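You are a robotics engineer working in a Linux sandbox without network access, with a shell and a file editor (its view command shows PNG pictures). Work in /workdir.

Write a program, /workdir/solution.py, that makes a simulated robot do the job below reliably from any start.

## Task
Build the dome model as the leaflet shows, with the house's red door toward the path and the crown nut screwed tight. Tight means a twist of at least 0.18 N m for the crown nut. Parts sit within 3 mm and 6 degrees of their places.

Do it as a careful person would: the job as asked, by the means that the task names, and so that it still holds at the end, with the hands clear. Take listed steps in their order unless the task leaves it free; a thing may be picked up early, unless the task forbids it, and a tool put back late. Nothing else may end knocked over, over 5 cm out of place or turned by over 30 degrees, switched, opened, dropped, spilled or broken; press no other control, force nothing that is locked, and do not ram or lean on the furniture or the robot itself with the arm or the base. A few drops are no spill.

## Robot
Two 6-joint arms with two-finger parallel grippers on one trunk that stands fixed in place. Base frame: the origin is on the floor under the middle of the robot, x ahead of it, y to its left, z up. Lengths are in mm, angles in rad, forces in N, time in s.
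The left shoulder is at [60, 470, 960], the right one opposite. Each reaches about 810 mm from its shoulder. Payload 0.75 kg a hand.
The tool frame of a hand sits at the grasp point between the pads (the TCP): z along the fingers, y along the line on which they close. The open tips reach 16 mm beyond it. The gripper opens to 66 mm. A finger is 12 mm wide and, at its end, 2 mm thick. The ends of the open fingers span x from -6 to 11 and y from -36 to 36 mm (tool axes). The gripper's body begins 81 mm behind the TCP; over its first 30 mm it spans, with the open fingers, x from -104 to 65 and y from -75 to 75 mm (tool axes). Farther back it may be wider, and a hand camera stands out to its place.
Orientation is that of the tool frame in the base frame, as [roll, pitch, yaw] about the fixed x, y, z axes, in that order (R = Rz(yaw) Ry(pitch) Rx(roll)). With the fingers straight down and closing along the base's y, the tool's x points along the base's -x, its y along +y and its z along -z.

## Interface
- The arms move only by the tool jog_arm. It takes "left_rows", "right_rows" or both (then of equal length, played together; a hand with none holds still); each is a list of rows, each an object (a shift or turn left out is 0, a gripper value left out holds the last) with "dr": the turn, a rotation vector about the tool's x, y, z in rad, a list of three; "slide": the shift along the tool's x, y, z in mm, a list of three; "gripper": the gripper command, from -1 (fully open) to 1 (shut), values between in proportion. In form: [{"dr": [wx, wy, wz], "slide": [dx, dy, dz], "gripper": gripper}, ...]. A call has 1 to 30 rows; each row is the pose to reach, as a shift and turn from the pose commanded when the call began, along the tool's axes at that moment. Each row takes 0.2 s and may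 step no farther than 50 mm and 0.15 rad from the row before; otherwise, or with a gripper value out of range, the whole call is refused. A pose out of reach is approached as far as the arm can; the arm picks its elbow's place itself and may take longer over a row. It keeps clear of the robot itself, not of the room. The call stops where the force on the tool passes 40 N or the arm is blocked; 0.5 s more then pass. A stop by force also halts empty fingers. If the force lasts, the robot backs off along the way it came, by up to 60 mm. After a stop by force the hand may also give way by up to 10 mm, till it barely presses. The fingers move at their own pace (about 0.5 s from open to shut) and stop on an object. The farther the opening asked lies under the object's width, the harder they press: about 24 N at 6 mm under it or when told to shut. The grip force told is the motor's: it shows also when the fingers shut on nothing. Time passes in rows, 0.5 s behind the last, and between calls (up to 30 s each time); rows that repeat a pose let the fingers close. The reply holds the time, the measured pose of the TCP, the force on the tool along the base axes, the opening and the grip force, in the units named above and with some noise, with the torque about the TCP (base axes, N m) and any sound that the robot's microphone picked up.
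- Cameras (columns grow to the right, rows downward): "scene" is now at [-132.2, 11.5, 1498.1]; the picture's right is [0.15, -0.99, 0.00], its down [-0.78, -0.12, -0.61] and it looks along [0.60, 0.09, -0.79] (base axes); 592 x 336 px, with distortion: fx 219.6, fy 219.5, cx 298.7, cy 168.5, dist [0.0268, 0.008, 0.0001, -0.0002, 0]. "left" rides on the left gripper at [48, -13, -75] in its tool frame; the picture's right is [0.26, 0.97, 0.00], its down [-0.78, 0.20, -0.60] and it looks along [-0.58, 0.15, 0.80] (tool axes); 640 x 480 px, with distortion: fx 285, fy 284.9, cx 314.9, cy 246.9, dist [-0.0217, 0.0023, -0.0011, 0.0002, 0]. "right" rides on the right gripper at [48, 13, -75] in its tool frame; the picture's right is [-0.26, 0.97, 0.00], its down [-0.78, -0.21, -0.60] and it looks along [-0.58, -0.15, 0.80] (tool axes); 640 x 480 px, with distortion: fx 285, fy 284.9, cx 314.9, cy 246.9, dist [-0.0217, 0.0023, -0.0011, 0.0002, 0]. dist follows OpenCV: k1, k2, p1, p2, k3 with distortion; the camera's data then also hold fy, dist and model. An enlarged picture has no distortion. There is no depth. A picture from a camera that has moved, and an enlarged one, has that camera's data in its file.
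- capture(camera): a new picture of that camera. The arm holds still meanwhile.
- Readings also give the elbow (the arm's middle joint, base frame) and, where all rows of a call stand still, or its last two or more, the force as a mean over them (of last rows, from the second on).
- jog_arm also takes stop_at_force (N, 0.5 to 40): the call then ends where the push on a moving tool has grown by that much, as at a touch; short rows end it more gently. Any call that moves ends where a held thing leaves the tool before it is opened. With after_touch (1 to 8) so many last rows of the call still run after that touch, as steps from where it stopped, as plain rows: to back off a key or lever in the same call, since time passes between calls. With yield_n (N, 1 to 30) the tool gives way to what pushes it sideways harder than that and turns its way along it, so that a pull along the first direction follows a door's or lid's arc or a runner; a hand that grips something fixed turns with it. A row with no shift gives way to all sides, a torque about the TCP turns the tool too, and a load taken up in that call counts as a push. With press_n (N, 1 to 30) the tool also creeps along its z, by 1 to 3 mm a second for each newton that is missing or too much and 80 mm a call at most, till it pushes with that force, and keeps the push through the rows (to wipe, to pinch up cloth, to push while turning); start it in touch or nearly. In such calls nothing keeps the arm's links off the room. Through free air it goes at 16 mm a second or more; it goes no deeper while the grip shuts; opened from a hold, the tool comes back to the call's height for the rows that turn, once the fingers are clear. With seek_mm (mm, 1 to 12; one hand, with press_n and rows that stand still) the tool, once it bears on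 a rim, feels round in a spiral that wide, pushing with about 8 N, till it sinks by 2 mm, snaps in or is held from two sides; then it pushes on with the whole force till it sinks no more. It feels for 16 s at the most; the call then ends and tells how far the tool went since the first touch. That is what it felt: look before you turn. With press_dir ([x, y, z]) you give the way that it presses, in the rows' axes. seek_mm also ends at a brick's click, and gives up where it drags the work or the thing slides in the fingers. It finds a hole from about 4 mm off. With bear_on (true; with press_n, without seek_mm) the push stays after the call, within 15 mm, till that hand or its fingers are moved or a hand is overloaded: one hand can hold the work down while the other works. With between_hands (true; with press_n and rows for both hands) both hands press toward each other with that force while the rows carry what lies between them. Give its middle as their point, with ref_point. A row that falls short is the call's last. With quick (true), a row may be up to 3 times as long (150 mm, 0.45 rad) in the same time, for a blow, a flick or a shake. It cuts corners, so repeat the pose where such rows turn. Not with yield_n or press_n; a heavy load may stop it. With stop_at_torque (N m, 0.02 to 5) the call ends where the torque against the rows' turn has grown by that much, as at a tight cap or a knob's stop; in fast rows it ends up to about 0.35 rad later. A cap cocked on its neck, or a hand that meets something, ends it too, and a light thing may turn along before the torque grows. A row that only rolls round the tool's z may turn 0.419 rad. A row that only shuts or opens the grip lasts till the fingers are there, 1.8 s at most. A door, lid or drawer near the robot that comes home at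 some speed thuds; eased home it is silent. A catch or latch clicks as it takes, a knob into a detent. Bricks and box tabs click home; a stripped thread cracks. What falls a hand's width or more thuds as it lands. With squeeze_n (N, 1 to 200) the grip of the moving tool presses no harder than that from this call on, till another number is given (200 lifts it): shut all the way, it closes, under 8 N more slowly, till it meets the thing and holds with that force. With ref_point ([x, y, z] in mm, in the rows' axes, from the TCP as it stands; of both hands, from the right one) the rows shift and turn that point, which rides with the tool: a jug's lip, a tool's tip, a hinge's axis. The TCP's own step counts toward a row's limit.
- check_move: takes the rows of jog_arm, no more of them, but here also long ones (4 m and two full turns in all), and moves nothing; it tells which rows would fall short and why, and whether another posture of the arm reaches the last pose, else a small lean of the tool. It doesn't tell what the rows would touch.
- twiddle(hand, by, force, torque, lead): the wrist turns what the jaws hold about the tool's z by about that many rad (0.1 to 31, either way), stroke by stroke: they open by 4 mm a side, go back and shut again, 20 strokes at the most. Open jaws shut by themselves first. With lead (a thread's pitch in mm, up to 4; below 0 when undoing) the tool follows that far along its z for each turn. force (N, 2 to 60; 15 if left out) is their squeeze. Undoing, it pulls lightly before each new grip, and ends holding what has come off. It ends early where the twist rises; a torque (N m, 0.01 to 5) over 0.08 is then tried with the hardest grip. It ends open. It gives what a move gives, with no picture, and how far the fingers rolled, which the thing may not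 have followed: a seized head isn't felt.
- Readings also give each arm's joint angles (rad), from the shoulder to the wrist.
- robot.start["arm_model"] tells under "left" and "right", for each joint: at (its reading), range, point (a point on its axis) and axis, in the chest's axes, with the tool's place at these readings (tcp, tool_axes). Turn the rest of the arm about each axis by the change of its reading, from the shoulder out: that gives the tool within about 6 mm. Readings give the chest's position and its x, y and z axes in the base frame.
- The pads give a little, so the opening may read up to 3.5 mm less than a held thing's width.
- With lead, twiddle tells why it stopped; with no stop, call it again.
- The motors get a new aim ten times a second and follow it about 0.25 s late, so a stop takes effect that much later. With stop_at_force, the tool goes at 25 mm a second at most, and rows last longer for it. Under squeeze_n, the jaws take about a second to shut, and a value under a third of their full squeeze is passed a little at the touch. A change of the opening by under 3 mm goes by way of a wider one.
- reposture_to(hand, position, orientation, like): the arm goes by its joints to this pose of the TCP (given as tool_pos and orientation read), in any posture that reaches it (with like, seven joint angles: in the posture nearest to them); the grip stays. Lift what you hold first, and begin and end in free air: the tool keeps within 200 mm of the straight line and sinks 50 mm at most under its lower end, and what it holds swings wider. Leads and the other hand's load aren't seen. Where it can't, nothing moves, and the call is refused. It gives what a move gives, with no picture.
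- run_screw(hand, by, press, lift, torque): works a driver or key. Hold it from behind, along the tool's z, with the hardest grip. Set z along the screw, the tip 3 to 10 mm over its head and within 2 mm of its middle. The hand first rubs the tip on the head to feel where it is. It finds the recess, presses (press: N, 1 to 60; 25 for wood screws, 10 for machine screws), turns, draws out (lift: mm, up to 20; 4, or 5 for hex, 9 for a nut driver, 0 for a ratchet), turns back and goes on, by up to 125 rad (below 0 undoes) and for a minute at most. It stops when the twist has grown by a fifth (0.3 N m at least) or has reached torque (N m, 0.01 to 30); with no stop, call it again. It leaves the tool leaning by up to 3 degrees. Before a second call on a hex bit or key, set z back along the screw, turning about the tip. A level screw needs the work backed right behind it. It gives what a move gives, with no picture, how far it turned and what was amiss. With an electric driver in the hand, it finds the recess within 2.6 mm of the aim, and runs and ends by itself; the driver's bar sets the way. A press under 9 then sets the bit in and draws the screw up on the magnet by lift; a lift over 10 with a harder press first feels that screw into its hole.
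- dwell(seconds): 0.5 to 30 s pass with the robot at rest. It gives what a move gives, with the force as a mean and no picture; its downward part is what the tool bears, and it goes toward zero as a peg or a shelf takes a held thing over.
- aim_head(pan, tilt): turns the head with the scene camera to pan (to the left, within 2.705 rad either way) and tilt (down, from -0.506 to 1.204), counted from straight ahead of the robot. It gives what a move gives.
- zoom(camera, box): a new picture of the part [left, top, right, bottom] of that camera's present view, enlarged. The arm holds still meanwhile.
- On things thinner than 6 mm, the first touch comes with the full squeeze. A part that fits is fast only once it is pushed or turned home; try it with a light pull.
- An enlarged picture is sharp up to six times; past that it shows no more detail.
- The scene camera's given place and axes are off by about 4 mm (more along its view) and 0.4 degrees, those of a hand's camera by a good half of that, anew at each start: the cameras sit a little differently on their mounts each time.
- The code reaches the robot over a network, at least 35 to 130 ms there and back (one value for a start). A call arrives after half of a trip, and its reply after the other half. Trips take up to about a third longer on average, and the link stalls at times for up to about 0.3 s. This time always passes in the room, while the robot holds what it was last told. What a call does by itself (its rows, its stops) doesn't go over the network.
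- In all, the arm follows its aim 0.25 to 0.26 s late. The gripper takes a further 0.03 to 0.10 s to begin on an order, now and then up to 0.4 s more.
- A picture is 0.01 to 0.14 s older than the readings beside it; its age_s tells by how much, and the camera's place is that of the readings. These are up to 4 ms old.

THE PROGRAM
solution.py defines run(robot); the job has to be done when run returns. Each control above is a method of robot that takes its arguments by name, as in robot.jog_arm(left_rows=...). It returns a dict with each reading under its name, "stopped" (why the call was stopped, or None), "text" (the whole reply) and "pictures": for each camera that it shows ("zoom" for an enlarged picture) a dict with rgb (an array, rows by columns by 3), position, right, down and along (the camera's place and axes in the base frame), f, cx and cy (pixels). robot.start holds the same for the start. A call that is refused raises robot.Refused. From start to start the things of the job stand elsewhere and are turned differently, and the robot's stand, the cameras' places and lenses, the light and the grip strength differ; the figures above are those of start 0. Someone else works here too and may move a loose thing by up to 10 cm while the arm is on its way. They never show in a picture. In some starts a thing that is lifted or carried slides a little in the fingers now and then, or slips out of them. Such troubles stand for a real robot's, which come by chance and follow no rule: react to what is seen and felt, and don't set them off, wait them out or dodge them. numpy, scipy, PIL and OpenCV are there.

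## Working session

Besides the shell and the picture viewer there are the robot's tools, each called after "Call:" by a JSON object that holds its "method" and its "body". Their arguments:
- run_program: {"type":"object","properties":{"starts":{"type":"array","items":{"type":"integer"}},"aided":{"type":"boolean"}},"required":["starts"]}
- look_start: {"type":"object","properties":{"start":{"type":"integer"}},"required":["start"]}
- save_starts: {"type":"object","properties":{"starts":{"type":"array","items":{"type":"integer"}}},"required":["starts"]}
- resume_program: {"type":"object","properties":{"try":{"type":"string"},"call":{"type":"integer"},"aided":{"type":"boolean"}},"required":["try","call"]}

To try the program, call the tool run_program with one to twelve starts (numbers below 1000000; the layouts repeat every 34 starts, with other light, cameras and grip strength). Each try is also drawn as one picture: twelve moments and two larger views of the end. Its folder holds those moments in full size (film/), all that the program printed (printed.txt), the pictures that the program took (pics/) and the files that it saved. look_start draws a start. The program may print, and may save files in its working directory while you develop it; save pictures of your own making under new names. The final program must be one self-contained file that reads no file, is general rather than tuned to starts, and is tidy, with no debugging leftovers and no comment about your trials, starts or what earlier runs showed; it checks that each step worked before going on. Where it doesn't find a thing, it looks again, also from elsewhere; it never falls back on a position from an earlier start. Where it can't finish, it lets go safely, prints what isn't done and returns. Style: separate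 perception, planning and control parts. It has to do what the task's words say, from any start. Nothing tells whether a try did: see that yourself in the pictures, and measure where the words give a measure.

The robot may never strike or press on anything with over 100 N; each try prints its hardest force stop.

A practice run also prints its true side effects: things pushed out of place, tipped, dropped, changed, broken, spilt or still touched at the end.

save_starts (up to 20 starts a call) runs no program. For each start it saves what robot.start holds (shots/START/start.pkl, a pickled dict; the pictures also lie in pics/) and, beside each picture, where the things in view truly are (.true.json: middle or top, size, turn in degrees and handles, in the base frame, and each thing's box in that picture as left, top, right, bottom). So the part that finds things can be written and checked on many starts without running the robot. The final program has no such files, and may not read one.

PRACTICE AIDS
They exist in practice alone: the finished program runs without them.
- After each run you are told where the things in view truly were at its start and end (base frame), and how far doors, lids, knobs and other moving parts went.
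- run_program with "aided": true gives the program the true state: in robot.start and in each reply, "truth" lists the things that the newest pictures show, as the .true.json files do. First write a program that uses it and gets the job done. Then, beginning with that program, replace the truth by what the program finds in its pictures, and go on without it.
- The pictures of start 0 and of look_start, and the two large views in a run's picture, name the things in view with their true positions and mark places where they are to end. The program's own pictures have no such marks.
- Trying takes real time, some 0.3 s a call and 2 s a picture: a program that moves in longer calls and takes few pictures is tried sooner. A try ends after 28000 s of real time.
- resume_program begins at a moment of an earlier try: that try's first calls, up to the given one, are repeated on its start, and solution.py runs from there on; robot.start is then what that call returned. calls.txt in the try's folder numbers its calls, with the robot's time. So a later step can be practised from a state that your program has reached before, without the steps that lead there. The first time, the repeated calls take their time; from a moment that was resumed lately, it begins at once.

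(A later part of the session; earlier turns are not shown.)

```bash
cd /workdir; ls; wc -l src/*.py; cat dev/mk.sh; ls runs | tail -30
```

```text
__pycache__
dev
ex
pics
runs
shots
solution.py
src
start0
   136 src/a_math.py
   127 src/b_mesh.py
   156 src/c_shapes.py
    82 src/d_arm.py
   257 src/e_view.py
   435 src/f_belief.py
   275 src/g_find.py
    93 src/h_places.py
   213 src/h_space.py
   358 src/i_grasps.py
    47 src/i_swing.py
    45 src/i_views.py
   206 src/j_motion.py
   184 src/k_skills.py
   127 src/l_insert.py
   159 src/m_screw.py
   171 src/n_survey.py
   186 src/o_job.py
  3257 total
#!/bin/bash
# usage: mk.sh experiment.py  -> solution.py = src + experiment
cd /workdir; python3 - "$@" <<'P'
import sys,glob
parts=[open(f).read().rstrip('\n')+'\n' for f in sorted(glob.glob('src/*.py'))+sys.argv[1:]]
open('solution.py','w').write('\n\n'.join(parts))
P
python3 -m py_compile solution.py && wc -l solution.py
032_start42
032_start44
032_start45
033_start0
033_start15
033_start17
033_start18
033_start35
033_start37
033_start39
033_start41
033_start47
033_start48
033_start52
033_start53
034_start37
035_start17
036_start52
037_start34
037_start36
037_start38
037_start43
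037_start46
037_start49
037_start50
037_start51
037_start69
037_start76
037_start85
037_start86
```

```bash
cd /workdir; cat src/n_survey.py
```

```text
# =============================================================================
# Control: taking stock
# =============================================================================

class Survey:
    """Finds the things: with the scene camera first, with the hands' cameras where that does not do."""

    HEAD_AIMS = ((0.0, 0.85), (0.6, 0.85), (-0.6, 0.85), (0.0, 0.5))
    DISTRICTS = ((-40, 330, 0), (-40, -330, 0))
    SCAN = ((0, 0), (-60, 280), (-60, -280), (-190, 0), (-60, 520), (-60, -520), (140, 150), (140, -150))

    def __init__(self, skills):
        self.skills, self.eyes, self.belief = skills, skills.eyes, skills.belief
        self.haunts = {}

    def find_base(self):
        """Finds the base, and by its size the height of the table."""
        belief = self.belief
        for pan, tilt in self.HEAD_AIMS:
            self.eyes.aim_head(pan, tilt)
            middle = Search(belief, "scene", self.eyes.take("scene")).turf_middle()
            if middle is not None:
                ray = unit(belief.cameras["scene"].pose[:3, 3] - middle)
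                belief.put(belief.table, None, pose(middle - TURF * UP), np.zeros(6))
                belief.loosen(belief.table, spread((0, 0, 30), 0), pose(R=turn_between(UP, ray)))
                belief.tie(belief.table, belief.cameras["scene"], (1, 1, 0, 0, 0, 1))
                if self.try_spot("scene", belief.base, middle):
                    return self.eyes.look("scene", [belief.base], middle, 1.1 * BASE_RADIUS)
        raise Setback("the base was not found")

    def calibrate(self):
        """Lets each hand look over the things from two sides, which tells the offsets of its joints."""
        belief, middle = self.belief, apply(self.belief.base.pose, [60 * UP])
        for side, sign in zip(SIDES, (1, -1)):
            sights = 0
            for way in ((-1, 0, 0), (0, sign, 0), (-0.7, 0.7 * sign, 0), (-0.7, -0.7 * sign, 0)):
                if sights < 2 and self.skills.watch(side, middle, lambda ways: -3 * ways @ way, skip=belief.kit,
                                                    elevations=(46, 60), distances=(300,)):
                    if sights or find_bearings(belief, side, self.eyes.take(side)):
                        sights += self.eyes.look(side, belief.things).saw(belief.base)
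            self.skills.rest(side)

    def try_spot(self, name, thing, spot, hints=()):
        """Looks for a thing at a spot, and in some poses. It stands upright unless it may have been upset."""
        picture = self.eyes.take(name, spot, 1.2 * thing.shape.radius + 25)
        search, upset = Search(self.belief, name, picture), thing in self.skills.upset
        guesses = search.guesses(thing, spot, rest_poses(thing.shape)[:None if upset else 1])
        hinted = [(max(score for score, _ in guesses), T) for T in hints]
        leaning = search.leanings(thing, spot, guesses + hinted) if upset and thing.shape not in (BASE, RACK) else []
        return admit(self.belief, name, picture, thing, guesses + hinted, leaning)

    def try_haunts(self, name, thing):
        """Looks for a thing in the places that it came from and was going to."""
        for parent, local in self.haunts.get(thing, ()):
            T = parent.pose @ local
            picture = self.eyes.take(name, apply(T, thing.shape.centre), 1.2 * thing.shape.radius + 25)
            if admit(self.belief, name, picture, thing, [(1.0, T)]):
                return True
        return False

    def search(self, name, point=None, radius=None):
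        """Looks for all that is missing in one view."""
        picture = self.eyes.look(name, self.belief.things, point, radius).picture
        for thing in self.belief.missing:
            spots = Search(self.belief, name, picture).spots(thing.shape)
            any(self.try_spot(name, thing, spot) for spot in spots[:4])

    def approach(self, targets, preference, **choices):
        """Brings the nearer free hand to where its camera sees some points; gives its side, or None."""
        for side in sorted(SIDES, key=lambda side: norm(targets[0] - SHOULDER[side])):
            if self.skills.hands[side].load is None and self.skills.watch(side, targets, preference, **choices):
                return side
        return None

    def look_closely(self, thing, preference=lambda ways: np.zeros(len(ways)), **choices):
        targets = apply(thing.pose, thing.shape.cloud[::len(thing.shape.cloud) // 9])
        return self.approach(targets, preference, skip=[thing], **choices)

    def search_haunts(self):
        for thing in self.belief.missing:
            self.try_haunts("scene", thing)

    def search_table(self):
        for point in apply(self.belief.table.pose, self.DISTRICTS):
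            if self.belief.missing:
                self.search("scene", point, 260)

    def search_from_above(self, x, y):
        side = self.approach(apply(self.belief.table.pose, [(x, y, 30)]), lambda ways: ways[:, 0],
                             elevations=(55, 70), distances=(330,), skip=self.belief.kit)
        if side is not None:
            self.search(side)

    def verify(self, things):
        """Takes another look at new finds that are easily mistaken."""
        for thing in things:
            if thing.found and (thing in self.haunts or thing.shape is MAST):
                self.second_look(thing)
            if thing.found and thing.shape is HOUSE:
                self.find_door(thing)

    def find_missing(self):
        """Searches in one way after another; a find that a second look does not bear out stays missing."""
        scans = [functools.partial(self.search_from_above, x, y) for x, y in self.SCAN]
        for search in (self.search_haunts, self.search_table, *scans):
            sought = self.belief.missing
            if sought:
                search()
                self.verify(sought)
        self.skills.upset.update(self.belief.missing)

    def second_look(self, thing):
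        """Finds a thing anew with a hand's camera, which tells better how it lies and is turned."""
        side = self.look_closely(thing, elevations=(46, 60))
        if side is not None:
            self.eyes.look(side, [other for other in self.belief.things if other is not thing])
            self.belief.lose(thing)
            self.try_spot(side, thing, thing.middle, [thing.pose])

    def find_door(self, house):
        """Makes sure which long side of the house has the door."""
        side = door_side(self.eyes.look("scene", [house], house.middle, 55), house)
        for sign in (-1, 1):
            name = side == 0 and self.look_closely(house, lambda ways: -3 * sign * ways @ house.pose[:3, 1])
            if name:
                self.eyes.look(name, self.belief.things)
                side = door_side(self.eyes.look(name, [house], house.middle, 55), house)
        if side < 0:
            self.belief.put(house, house.parent, house.local @ pose(R=rot_z(np.pi)), spread((2, 2, 1), (1, 1, 2)))

    def confirm(self, name, thing):
        """Looks closely at a thing where it is believed to be; it is lost if it should show there and does not."""
        for shift in (1, 5):
            self.belief.loosen(thing, spread((shift, shift, 0), (0, 0, shift)), inv(thing.pose) @ pose(thing.middle))
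            fit = self.eyes.look(name, [thing], thing.middle, thing.shape.radius + 25)
            if fit.saw(thing, 14) or not fit.showed(thing, 14):
                return
        self.belief.lose(thing)

    def take_stock(self, doubtful=()):
        """Looks whether the loose things are where they were, and finds those that are not."""
        belief = self.belief
        fits = [self.eyes.look("scene", belief.things, point, 260) for point in apply(belief.table.pose, self.DISTRICTS)]
        for thing in belief.kit:
            loose = thing.parent is belief.table and not any(fit.saw(thing, 10) for fit in fits)
            if thing.known and (loose or thing in doubtful):
                self.confirm("scene", thing)
        if belief.missing:
            for side in SIDES:
                self.skills.rest(side)
            self.find_missing()

    def inspect(self, parts):
        """Measures the parts on the base from two sides; one that should show and does not is lost."""
        belief, skills, names = self.belief, self.skills, []
        middle = apply(belief.base.pose, 80 * UP)
        for side, sign in zip(SIDES, (1, -1)):
            if parts and skills.hands[side].load is None and skills.watch(
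                    side, middle[None], lambda ways: -2 * ways @ (-0.6, 0.8 * sign, 0), skip=belief.kit,
                    elevations=(20, 33), distances=(320,)):
                self.eyes.look(side, belief.things)
                names.append(side)
        for scale in (1, 3):
            for thing in parts:
                belief.loosen(thing, scale * spread(0.8, 1.2))
            fits = [self.eyes.look(name, [belief.base, *parts], middle, 150) for name in (names + ["scene"])[:2] if parts]
            parts = [thing for thing in parts if not any(fit.saw(thing, 10) for fit in fits)
                     and any(fit.showed(thing, 20) for fit in fits)]
        for thing in parts:
            if all(fit.missed(thing, 20) for fit in fits if fit.showed(thing, 20)):
                belief.lose(thing)
```

```bash
cd /workdir; cat src/g_find.py
```

```text
# =============================================================================
# Perception: finding things whose pose is not known
# =============================================================================

COLOURED = np.flatnonzero((np.linalg.norm(HUES, axis=1) > 0.3) & (BRIGHTNESS > 50))


def likeness(hues, material):
    """How like a coloured material each of some hues is, from 0 to 1."""
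    own, size = HUES[material], norm(HUES[material])
    along, across = hues @ own / size ** 2, hues @ (own[1], -own[0]) / size
    return np.clip(np.minimum(4 * along - 1.4, 4.5 - 2.5 * along), 0, 1) / (1 + (across / (0.09 + 0.1 * size)) ** 4)


def grounded(shape, R):
    """The pose of a shape that is turned by R and touches the plane z = 0, with its middle over the origin."""
    return pose((*-(R @ shape.centre)[:2], -(shape.mesh.points @ R[2]).min()), R)


@functools.lru_cache(None)
def rest_poses(shape):
    """The ways in which a shape can stand or lie on the plane z = 0; upright first."""
    hull, weight, downs = ConvexHull(shape.mesh.points), shape.cloud.mean(0), [] if shape is RIB else [-UP]
    turns = [rot_z(k * 2 * np.pi / (shape.symmetry or 60)) for k in range(shape.symmetry or 60)]
    for plane in hull.equations if shape not in (BASE, RACK, HOOP) else ():
        down, height = plane[:3], -(plane[:3] @ weight + plane[3])
        under = weight + down * height
        stable = (hull.equations @ np.append(under, 1)).max() < 1e-3 and (shape is not RIB or abs(down[1]) > 0.9)
        if stable and all((turn @ down) @ other < 0.97 for turn in turns for other in downs):
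            downs.append(down)
    tilts = [np.diag([1.0, -1, -1]) if down[2] > 0.9999 else turn_between(down, -UP) for down in downs]
    return [grounded(shape, R) for R in tilts]


def support_height(belief, point):
    """How high above the table a thing stands at a point."""
    if belief.base.known and norm(apply(inv(belief.base.pose), point)[:2]) < BASE_RADIUS:
        return TURF
    xy = apply(inv(belief.rack.pose), point)[:2]
    return PLATE * (belief.rack.known and any(np.all((low < xy + 7) & (xy - 7 < high)) for low, high in RACK_PLATES))


class Search:
    """Looks for a thing in a picture by its colours and outline, where the known things do not explain them."""

    def __init__(self, belief, name, picture):
        self.belief, self.picture = belief, picture
        self.camera = belief.cameras[name].pose @ belief.take_camera(name, picture)
        self.known = Drawing(picture, self.camera, belief.items(name))
        self.hues = hue_of(picture.smooth * picture.gain)

    def explained(self, material):
        """Where a known thing of about this colour shows."""
        alike = likeness(HUES, material) > 0.15
        return cv2.dilate(alike[self.known.material[self.known.face]].astype(np.uint8), np.ones((5, 5))) > 0

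    def blobs(self, shape):
        """The pixels of each patch in the colour of a shape, the largest first."""
        material = MATERIALS.index(shape.material)
        mask = (likeness(self.hues, material) > 0.5) & ~self.explained(material)
        mask = cv2.morphologyEx(mask.astype(np.uint8), cv2.MORPH_CLOSE, np.ones((3, 3)))
        _, labels, stats, _ = cv2.connectedComponentsWithStats(mask)
        largest = 1 + np.argsort(-stats[1:, cv2.CC_STAT_AREA])[:25]
        return [np.argwhere(labels == i)[:, ::-1] for i in largest if stats[i, cv2.CC_STAT_AREA] > 12]

    def at_height(self, rays, z):
        """Where rays in the base's axes meet a level plane."""
        return self.camera[:3, 3] + rays * (z - self.camera[2, 3]) / np.minimum(rays[..., 2:], -0.02)

    def rays(self, pixels):
        return self.picture.rays(pixels) @ self.camera[:3, :3].T

    def turf_middle(self):
        """The middle of the largest patch of turf, at the distance at which it has the turf's size."""
        for pixels in self.blobs(BASE)[:1]:
            eye = self.camera[:3, 3]
            offsets = self.at_height(self.rays(pixels), eye[2] - 100) - eye
            middle, radius = cv2.minEnclosingCircle(offsets[:, :2].astype(np.float32))
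            return eye + np.append(middle, -100) * (BASE_RADIUS - 5) / radius
        return None

    def spots(self, shape):
        """Points on the table at which there is enough of a shape's colour."""
        spots, table = [], self.belief.table.pose[:3, 3]
        for pixels in self.blobs(shape):
            middle = (pixels.min(0) + pixels.max(0)) / 2
            point = self.at_height(self.rays(middle), table[2] + min(shape.centre[2], 60))
            area = len(pixels) * (norm(point - self.camera[:3, 3]) / self.picture.f) ** 2
            within = 170 < point[0] < table[0] + 280 and abs(point[1] - table[1]) < 720
            if within and area > 120 and all(norm(point - spot) > 0.5 * shape.radius for spot in spots):
                spots.append(point)
        return spots

    def window(self, point, radius, size, materials):
        """A view straight at a ball of twice a radius: its lens, its pose and the evidence for each material.

        The evidence is 1 where the colour shows, -1 where it lacks and 0 where the picture cannot tell.
        """
        ray = point - self.camera[:3, 3]
        view = pose(self.camera[:3, 3], turn_between(self.camera[:3, 2], unit(ray)) @ self.camera[:3, :3])
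        lens = Lens((4 * size + 1,) * 2, size * norm(ray) / radius, (2 * size,) * 2)
        rays = lens.rays(np.moveaxis(np.indices(lens.size)[::-1], 0, -1)) @ (inv(self.camera) @ view)[:3, :3].T
        pixels = self.picture.project(rays)
        index, hues = self.known.index(pixels), hue_of(self.picture.colours(pixels))
        depth = apply(inv(self.camera), point)[2] - 0.4 * radius
        shows = self.picture.inside(pixels) & (self.known.nearness[index] * depth < 1)
        evidence = {}
        for material in materials:
            shown = np.where(shows, 2 * likeness(hues, material) - 1, 0)
            evidence[material] = np.where(self.explained(material)[index], np.minimum(shown, 0), shown).astype(np.float32)
        return lens, view, evidence

    def floor(self, thing, point):
        """The height of what a thing stands on at a point."""
        return self.belief.table.pose[2, 3] + support_height(self.belief, point) * (thing.shape not in (BASE, RACK))

    def best_of(self, thing, rest, point, yaws):
        """Slides the outlines of a thing, turned by each yaw, over the picture: (score, yaw, its middle)."""
        belief, shape = self.belief, thing.shape
        riders = [other for other in belief.kit if thing in other.carriers and other.found]
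        parts = [(part.mesh, inv(thing.pose) @ part.pose) for part in [thing, *riders]]
        materials = np.intersect1d(np.concatenate([mesh.materials for mesh, _ in parts]), COLOURED)
        floor = self.floor(thing, point)
        point = self.at_height(point - self.camera[:3, 3], floor + apply(rest, shape.centre)[2])
        size = 50 if shape.radius > 70 else 26
        lens, view, evidence = self.window(point, 1.1 * shape.radius + 4, size, materials)
        small = Lens((2 * size + 1,) * 2, lens.f, (size, size))
        any_colour = np.maximum(np.maximum.reduce(list(evidence.values())), 0)
        best = (-np.inf, 0.0, point)
        for yaw in yaws:
            T = pose((*point[:2], floor), rot_z(yaw)) @ rest
            drawing = Drawing(small, view, [(mesh, T @ local) for mesh, local in parts])
            shown, covered = drawing.material[drawing.face], (drawing.face > 0).astype(np.uint8)
            rim = cv2.dilate(covered, np.ones((9, 9))) - cv2.dilate(covered, np.ones((3, 3)))
            pairs = [(-any_colour, rim)] + [(evidence[material], shown == material) for material in materials]
            scores = sum(cv2.matchTemplate(image, mask.astype(np.float32), cv2.TM_CCORR) for image, mask in pairs)
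            _, score, _, at = cv2.minMaxLoc(scores)
            score /= np.isin(shown, materials).sum() + 1
            if score > best[0]:
                best = (score, yaw, self.at_height(view[:3, :3] @ lens.rays(np.add(at, size)), point[2]))
        return best

    def guesses(self, thing, point, rests):
        """For each way of resting, the best (score, pose) of a thing near a point."""
        shape, guesses = thing.shape, []
        for rest in rests:
            symmetry = shape.symmetry if abs(rest[2, 2]) > 0.999 else 1
            yaws = np.arange(0, 360 / symmetry, 10) * DEG if symmetry else np.zeros(1)
            score, yaw, middle = self.best_of(thing, rest, point, yaws)
            if score > -0.1:
                score, yaw, middle = self.best_of(thing, rest, middle, yaw + np.arange(-4, 5) * 3 * DEG if symmetry else yaws)
            guesses.append((score, pose(middle - apply(rest, shape.centre)[2] * UP, rot_z(yaw)) @ rest))
        return guesses

    def tumble(self, thing, T):
        """Tilts and raises a pose step by step while that suits the picture better; gives (score, pose)."""
        def attempt(R, lift):
            rest = shifted(grounded(shape, R), lift * UP)
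            score, _, middle = self.best_of(thing, rest, apply(T, shape.centre), [0])
            return score - lift / 2000, pose(middle - R @ shape.centre, R), lift

        shape = thing.shape
        score, T, lift = attempt(T[:3, :3], max(apply(T, shape.mesh.points)[:, 2].min() - self.floor(thing, T[:3, 3]), 0))
        for angle in np.array([16, 16, 12, 12, 8, 8, 8, 5, 5, 5, 3, 3, 3]) * DEG:
            moves = [(rot(axis * angle) @ T[:3, :3], lift) for axis in (*np.eye(3), *-np.eye(3))]
            moves += [(T[:3, :3], max(lift + rise * angle, 0)) for rise in (-150, 150) if shape is HOOP]
            score, T, lift = max([(score, T, lift)] + [attempt(*move) for move in moves], key=lambda found: found[0])
        return score, T

    def leanings(self, thing, point, guesses):
        """The best (score, pose) of a thing that leans on something; the hoop may also hang on the model."""
        if thing.shape is HOOP:
            hanging = [shifted(grounded(HOOP, rot_y(tilt * DEG)), lift * UP) for tilt in (0, 18, 40) for lift in (0, 45, 90)]
            guesses = self.guesses(thing, point, hanging)
        return [self.tumble(thing, T) for score, T in sorted(guesses, key=lambda guess: -guess[0])[:3] if score > -0.3]


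def try_poses(belief, thing, parent, trials, merit, least=-np.inf):
    """Puts a thing in several poses and keeps the best, if it scores more than a least; tells whether one did.

    A trial is a score, a pose, how doubtful that is, and the axes of this doubt. merit fits the thing and adds to the score.
    """
    before, P, was = belief.snapshot(), belief.P, (thing.parent, thing.found)
    outcome = None
    for score, T, sigmas, axes in trials:
        belief.P = P.copy()
        belief.put(thing, parent, inv(parent.pose) @ T, np.zeros(6))
        belief.loosen(thing, sigmas, inv(T) @ axes)
        score += merit()
        if score > least:
            least, outcome = score, (belief.snapshot(), belief.P)
        belief.restore(before)
    thing.parent, thing.found = (parent, True) if outcome else was
    state, belief.P = outcome or (before, P)
    belief.restore(state)
    return outcome is not None


def admit(belief, name, picture, thing, guesses, leaning=()):
    """Takes a thing as found if one of the best guesses of its pose holds, at rest or leaning; tells whether one did.

    Colours do not tell how the mast is turned about its shaft, nor which end of the house is which.
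    """
    def merit():
        fit = Fit(belief, name, picture).run([thing])
        if not fit.saw(thing, 14):
            return -np.inf
        match = fit.results[thing]
        return match.overall if thing.shape is MAST else match.quality - 5 * fit.blotchiness(thing)

    floor = 0.1 if thing.shape in (BASE, RACK) else 3
    tilts = [floor / 3 if T[2, 2] > 0.999 else 3 for _, T in guesses]
    guesses = [(score, T, spread((5, 5, floor), (tilt, tilt, 5))) for (score, T), tilt in zip(guesses, tilts)]
    guesses += [(score - 0.1, T, spread(11, 5)) for score, T in leaning]
    least, trials = max(0.25, max(score for score, _, _ in guesses) - 0.15), []
    for score, T, sigmas in guesses:
        middle = pose(apply(T, thing.shape.centre))
        poses = {MAST: [T @ pose(R=rot_z(turn)) for turn in np.arange(0, 60, 12) * DEG],
                 HOUSE: [T, middle @ pose(R=rot_z(np.pi)) @ inv(middle) @ T]}.get(thing.shape, [T])
        trials += [(score, T, sigmas, middle) for T in poses if score > least]
    return try_poses(belief, thing, belief.table, trials, merit)


def find_in_fingers(belief, fits, thing, more=()):
    """Where a held thing matches some fits ill, tries whether it has slid or swung between the fingers.

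    Gives the fits as they are then.
    """
    def support(fits):
        matches = [fit.results[thing] for fit in fits if fit.showed(thing, 14)]
        return sum((match.quality - 0.4) * np.sqrt(match.plain_count() / 60 / len(fits)) for match in matches)

    def merit():
        own_last = sorted(fits, key=lambda fit: fit.name == thing.parent.side)
        return support([Fit(belief, fit.name, fit.picture).run([thing]) for fit in own_last])

    pad = thing.parent.pose @ pose(PAD)
    trials = [(-0.1 * abs(turn), pad @ pose(R=rot_y(turn)) @ inv(pad) @ thing.pose, spread((7, 1, 7), (2, 5, 2)), pad)
              for turn in np.arange(-40, 50, 10) * DEG]
    doubtful = any(fit.results[thing].quality < 0.62 for fit in fits if fit.showed(thing, 14))
    if doubtful and try_poses(belief, thing, thing.parent, trials, merit, support(fits) + 0.12):
        return [Fit(belief, fit.name, fit.picture).run([thing, *more]) for fit in fits]
    return fits


def find_bearings(belief, side, picture):
    """Fits an arm of which little is known to a view of the base, from several guesses of its wrist's roll."""
    before, P = belief.snapshot(), belief.P
    outcomes = [(0, before, P)]
    for roll in np.array([0, -6, 6, -12, 12]) * DEG:
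        belief.P = P
        belief.restore(before, roll * (np.arange(len(P)) == belief.arms[side].index[5]))
        fit = Fit(belief, side, picture).run(belief.things)
        if fit.saw(belief.base, 100):
            score = sum(match.quality * match.plain_count() for match in fit.results.values())
            outcomes.append((score * (1 - 0.5 * abs(roll)), belief.snapshot(), belief.P))
    _, state, belief.P = max(outcomes, key=lambda outcome: outcome[0])
    belief.restore(state)
    return len(outcomes) > 1


def door_side(fit, house):
    """1 if a picture shows the door where it is believed to be, -1 if on the other side, 0 if it cannot tell."""
    drawing = Drawing(fit.picture, fit.camera_pose, fit.belief.items(fit.name))
    T = inv(fit.camera_pose) @ house.pose
    for side in (1, -1):
        points = apply(T, [(x, -17 * side, z) for x in (-3, 0, 3) for z in range(10, 24, 2)])
        pixels = fit.picture.project(points)
        free = fit.picture.inside(pixels) & (np.abs(1 / (drawing.nearness[drawing.index(pixels)] + 1e-9) - points[:, 2]) < 5)
        if side * T[:3, 1] @ unit(points[0]) > 0.2 and free.sum() >= 9:
            hues = hue_of(fit.picture.colours(pixels[None, free]))
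            red, yellow = (likeness(hues, MATERIALS.index(name)).mean() for name in ("red", "yellow"))
            if abs(red - yellow) > 0.5:
                return side if red > yellow else -side
    return 0
```

```bash
cd /workdir; cat src/k_skills.py src/l_insert.py
```

```text
# =============================================================================
# Control: getting about, picking up and handing over
# =============================================================================

class Skills:
    """What the two hands can do."""

    def __init__(self, link, eyes):
        self.link, self.eyes, self.belief = link, eyes, link.belief
        self.hands = {side: Hand(link, side) for side in SIDES}
        self.upset = set()

    # -- getting about ---------------------------------------------------------

    def space(self, side):
        return Space(self.belief, side, [self.belief.arms[OTHER[side]].joints])

    def try_move(self, hand, goal, width=None):
        """Takes an arm through free air to some joint angles, if there is a way; its fingers may move meanwhile."""
        if hand.lost:
            hand.regain_aim()
        load = hand.load
        cloud = None if load is None else apply(load.local, thinned(load.shape.cloud, 9.0))
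        path = PathFinder(self.space(hand.side), hand.arm.joints, goal, max(width or 0, hand.arm.width), cloud).find()
        if path is not None:
            hand.play(eased(path), gripper=None if width is None else finger_command(width))
            self.check_hold(hand)
        return path is not None

    def move(self, hand, goal, width=None):
        """Likewise; the other arm gives way if it has to."""
        other = self.hands[OTHER[hand.side]]
        if not self.try_move(hand, goal, width):
            if not (other.load is None and self.rest(other.side) and self.try_move(hand, goal, width)):
                raise Setback(f"there is no way for the {hand.side} arm")

    def rest(self, side):
        """Takes an arm to its rest posture; tells whether it had to move."""
        hand, goal = self.hands[side], rest_joints(side)
        if np.abs(hand.arm.joints - goal).max() < 0.1:
            return False
        if not self.try_move(hand, goal):
            raise Setback(f"there is no way to rest the {side} arm")
        return True

    def make_room(self, side, tools):
        """Rests the other arm if it is near any of these tool poses."""
        other = self.belief.arms[OTHER[side]]
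        mine = np.concatenate([arm_cloud(side, solve_joints(side, T), OPEN) for T in tools])
        if cKDTree(mine).query(arm_cloud(other.side, other.joints, OPEN))[0].min() < 70:
            self.rest(other.side)

    def watch(self, side, targets, preference, postures=None, skip=(), **choices):
        """Puts a free hand where its camera sees some points; tells whether it could.

        It keeps clear of the other arm in each of some postures, and looks past it in the first of them.
        """
        postures = [self.belief.arms[OTHER[side]].joints] if postures is None else postures
        space, sight = Space(self.belief, side, postures), Space(self.belief, side, postures[:1], skip)
        views = viewpoints(self.belief, space, sight, targets, preference, **choices)
        return any(self.try_move(self.hands[side], q, OPEN) for q in itertools.islice(views, 4))

    def withdraw(self, hand):
        """Takes a hand away from whatever it may be touching."""
        space, T, load = self.space(hand.side), hand.arm.pose, hand.load
        if load is not None:
            if min(space.load_gap(apply(load.pose, load.shape.cloud)), space.hand_gap(T, hand.arm.width)) < 12:
                hand.glide(lifted(T, LIFT), 7, learn=False)
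        elif hand.gripping or space.hand_gap(T, hand.arm.width) < 12:
            hand.set_fingers(loosened(hand.arm.width))
            hand.glide(way_out(space, T, hand.arm.width), learn=False)

    # -- holding ---------------------------------------------------------------

    def check_hold(self, hand):
        thing = hand.load
        if thing is not None and hand.arm.width < 2:
            self.belief.lose(thing)
            raise Setback(f"the {thing.shape.name} slipped out of the fingers")

    def slacken(self, thing, shift, turn):
        """Allows for a thing having moved in the fingers, most easily round the line between them."""
        sigmas = spread((shift, 0.5 * shift, shift), (0.5 * turn, turn, 0.5 * turn))
        self.belief.loosen(thing, sigmas, inv(thing.local) @ pose(PAD))

    def jolted(self):
        """Allows for the loose base having been pushed."""
        self.belief.loosen(self.belief.base, spread((1, 1, 0), (0, 0, 0.5)))

    def see_load(self, hand, shift, turn, more=(), watcher=None, ball=None):
        """Measures how a thing lies in the fingers; gives the fits. A watching camera looks at a ball (middle, radius)."""
        self.check_hold(hand)
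        thing = hand.load
        self.slacken(thing, shift, turn)
        fits = [self.eyes.look(hand.side, [thing, *more])]
        if watcher is not None:
            fits.append(self.eyes.look(watcher, [thing, *more], *ball))
        return find_in_fingers(self.belief, fits, thing, more)

    @staticmethod
    def check_slide(hand, planned):
        """A plan is void where the thing has slid far from the hold that it was made for."""
        change = to_twist(inv(planned.tool @ pose(PAD)) @ hand.hold.tool @ pose(PAD))
        if norm(change[:3]) > 8 or norm(change[3:]) > 10 * DEG:
            raise Setback(f"the {hand.load.shape.name} slid in the fingers")

    def sight(self, hand, thing, fit):
        """Makes sure that a hand at the doorstep of a grasp has the thing in its fit, or looks again."""
        if not fit.saw(thing, 14):
            self.belief.loosen(thing, spread(6, 4), pose(thing.shape.centre))
            if not self.eyes.look(hand.side, [thing]).saw(thing, 14):
                raise Setback(f"the {hand.side} hand does not see the {thing.shape.name} where it was")

    def close_on(self, hand, thing, hold):
        """From the doorstep of a grasp: closes in, looks and shuts the fingers."""
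        def goal():
            return thing.pose @ hold.tool

        def on_the_mark():
            return np.all(np.abs(apply(inv(hand.arm.pose) @ goal(), PAD) - PAD) < (2.5, 1.5, 2.0))

        hand.glide(backed(goal(), 40), 20)
        hand.glide(backed(goal(), 22))
        self.belief.loosen(thing, spread(0.7, 0.7))
        if not self.eyes.look(hand.side, [thing], apply(goal(), PAD), 75).saw(thing):
            raise Setback(f"the {hand.side} hand lost sight of the {thing.shape.name}")
        self.upset.add(thing)
        hand.glide(goal())
        for _ in range(3):
            if not on_the_mark():
                hand.run_up(backed(goal(), 20), goal())
        width = hand.set_fingers(0)
        if not max(hold.width - 6, 2) < width < hold.width + 5:
            raise Setback(f"the {hand.side} fingers did not close on the {thing.shape.name} as planned")
        self.belief.attach(thing, hand.arm)
        hand.span = hold.width

    def let_go(self, hand):
        """Opens the fingers and draws them back."""
        hand.set_fingers(loosened(hand.arm.width))
        hand.glide(backed(hand.arm.pose, BACK), learn=False)

    def pick_up(self, thing, hold):
        hand, T = self.hands[hold.side], thing.pose @ hold.tool
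        self.make_room(hand.side, [T, doorstep(T), lifted(T, 80)])
        self.move(hand, solve_joints(hand.side, doorstep(T)), opening(hold.width))
        self.belief.loosen(thing, spread((2, 2, 0.2), (0.2, 0.2, 2)), inv(thing.pose) @ pose(thing.middle))
        self.sight(hand, thing, self.eyes.look(hand.side, self.belief.things))
        self.close_on(hand, thing, hold)
        hand.glide(lifted(hand.arm.pose, LIFT), 7)
        self.see_load(hand, 1.5, 3)

    def hand_over(self, giver, hold, meeting):
        thing, taker, planned = giver.load, self.hands[hold.side], giver.hold
        self.make_room(giver.side, [meeting @ inv(thing.local)])
        self.move(giver, solve_joints(giver.side, meeting @ inv(thing.local)))
        fits = self.see_load(giver, 0.5, 1, watcher="scene", ball=(thing.middle, thing.shape.radius + 25))
        self.check_slide(giver, planned)
        self.move(taker, solve_joints(taker.side, backed(thing.pose @ hold.tool, BACK)), opening(hold.width))
        fits = find_in_fingers(self.belief, [*fits, self.eyes.look(taker.side, self.belief.things)], thing)
        self.check_slide(giver, planned)
        self.sight(taker, thing, fits[-1])
        self.close_on(taker, thing, hold)
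        self.let_go(giver)
        self.see_load(taker, 1.5, 3)

    def set_down(self, hand, T):
        """Stands the held thing on the table or the turf."""
        thing, base = hand.load, self.belief.base
        local = inv(base.pose) @ T

        def tool(height):
            return lifted(base.pose @ local, height) @ inv(thing.local)

        self.make_room(hand.side, [tool(0), tool(90)])
        self.move(hand, solve_joints(hand.side, tool(LIFT)))
        self.see_load(hand, 0.5, 1, [base])
        hand.glide(tool(14))
        hand.glide(tool(4))
        hand.glide(tool(-1.0), 3, learn=False)
        self.belief.attach(thing, self.belief.table)
        self.let_go(hand)
        self.belief.loosen(thing, spread(1.5, 2), pose(thing.shape.centre))
        self.eyes.look(hand.side, [thing, base])
# =============================================================================
# Control: setting a part into its place
# =============================================================================

class Insertion:
    """Sets the thing in a hand into its place, while the other hand's camera watches from another side."""

    def __init__(self, skills, hand, place, goal):
        self.skills, self.belief, self.hand, self.place, self.thing = skills, skills.belief, hand, place, hand.load
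        self.turn = pose(R=rot_z(yaw_of(inv(place.aim) @ goal)))
        self.watcher = "scene"

    def tool(self, height):
        """The tool's pose with the thing so high above its seat."""
        return lifted(self.place.aim @ self.turn, height) @ inv(self.thing.local)

    @property
    def offset(self):
        return inv(self.place.aim @ self.turn) @ self.thing.pose

    @property
    def height(self):
        return self.thing.pose[2, 3] - self.place.pose[2, 3]

    @property
    def inside(self):
        """The thing is past the rim."""
        return self.height <= self.place.entry - 3.2

    @property
    def caught(self):
        """One end of the thing has stayed behind, so that it leans."""
        return lean_of(self.offset) > 3.5 * DEG

    def post_watcher(self):
        hand, place, T = self.hand, self.place, self.tool(0)
        postures = solve_joints(hand.side, np.array([T, lifted(T, place.entry + 30), backed(T, BACK)]))
        targets = apply(place.aim, [(0, 0, place.entry + 3), (0, 0, place.entry + 14)])
        own = unit((T @ self.belief.cameras[hand.side].local)[:3, 3] - targets[0])
        side = OTHER[hand.side]
        if self.skills.watch(side, targets, lambda ways: 1.5 * (ways @ own) ** 2, postures, [self.thing, place.parent]):
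            self.watcher = side
        else:
            self.skills.rest(side)
        fit = self.skills.eyes.look(self.watcher, self.belief.things)
        if fit.missed(self.belief.base):
            raise Setback("the base is not where it was")
        return fit

    def measure(self, shift, turn):
        """Measures the held thing against its place with two cameras."""
        thing, place = self.thing, self.place
        for scale in (1, 4):
            ball = (apply(place.pose, UP * place.entry) + thing.middle) / 2, max(0.8 * thing.shape.radius, 42)
            fits = self.skills.see_load(self.hand, scale * shift, scale * turn, place.marks, self.watcher, ball)
            seen = any(fit.saw(thing) for fit in fits) and not any(fit.missed(thing) for fit in fits)
            if seen and any(fit.saw(mark) for fit in fits for mark in place.marks):
                return
            self.skills.jolted()
        raise Setback(f"the {thing.shape.name} and its place do not show as expected")

    def line_up(self):
        """Brings the thing to just above the rim."""
        low = self.place.entry + 3.5
        self.hand.glide(self.tool(low))
        for attempt in range(5):
            self.hand.run_up(self.tool(low + 20), self.tool(low))
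            if self.place.stray(self.offset) < 0.9 + 0.1 * attempt and lean_of(self.offset) < 1.5 * DEG:
                break

    def lower(self, height, stride):
        count = int(abs(self.height - height) / stride) + 1
        self.hand.follow([self.tool(h) for h in np.linspace(self.height, height, count + 1)[1:]], learn=False)

    def rock(self, down, sideways):
        self.hand.rock(self.tool(self.height - 2), self.thing.pose[:3, 3], down, sideways)
        self.skills.jolted()

    def enter(self):
        """Lowers the thing past the rim; tells whether it went in."""
        self.hand.carry_on([self.tool(h) for h in np.linspace(self.height, max(self.place.entry - 6, -1), 5)])
        if not self.inside:
            self.rock(3.0, 1.8)
        return self.inside

    def seat(self):
        """Lowers the thing to its seat; tells whether it got there."""
        for _ in range(2):
            self.lower(-2.0, 4)
            if self.height > 1.2:
                self.rock(4.0, 1.5)
            self.measure(0.7, 2)
            if self.caught or not 1.5 < self.height < self.place.entry - 2:
                break
        return self.height <= 1.5

    def release(self):
        """Lets go, and looks how the thing sits."""
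        skills, place, thing = self.skills, self.place, self.thing
        drop = max(self.height, 0)
        self.belief.put(thing, place.parent, place.local @ self.turn, np.zeros(6))
        skills.let_go(self.hand)
        skills.jolted()
        for scale in (1, 3):
            self.belief.loosen(thing, scale * spread((0.6, 0.6, 1 + 0.6 * drop), 1.5))
            fits = [skills.eyes.look(name, [thing, *place.marks], thing.middle, thing.shape.radius + 35)
                    for name in (self.hand.side, self.watcher)]
            if any(fit.saw(thing) for fit in fits):
                return
        raise Setback(f"the {thing.shape.name} does not show in its place")

    def run(self):
        skills, hand, place, planned = self.skills, self.hand, self.place, self.hand.hold
        skills.make_room(hand.side, [self.tool(0), self.tool(90)])
        skills.move(hand, solve_joints(hand.side, self.tool(place.entry + 34)))
        fits = skills.see_load(hand, 0.5, 1, [self.belief.base])
        find_in_fingers(self.belief, [*fits, self.post_watcher()], self.thing)
        skills.check_slide(hand, planned)
        for attempt in range(4):
            hand.glide(self.tool(place.entry + 20), learn=not attempt)
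            self.measure(*((0.7, 2) if attempt else (0.3, 0.5)))
            skills.check_slide(hand, planned)
            self.line_up()
            deep = self.enter() and (self.seat() or (attempt > 0 and self.inside))
            if deep and (attempt > 1 or not self.caught):
                return self.release()
        raise Setback(f"the {self.thing.shape.name} does not go in")
```

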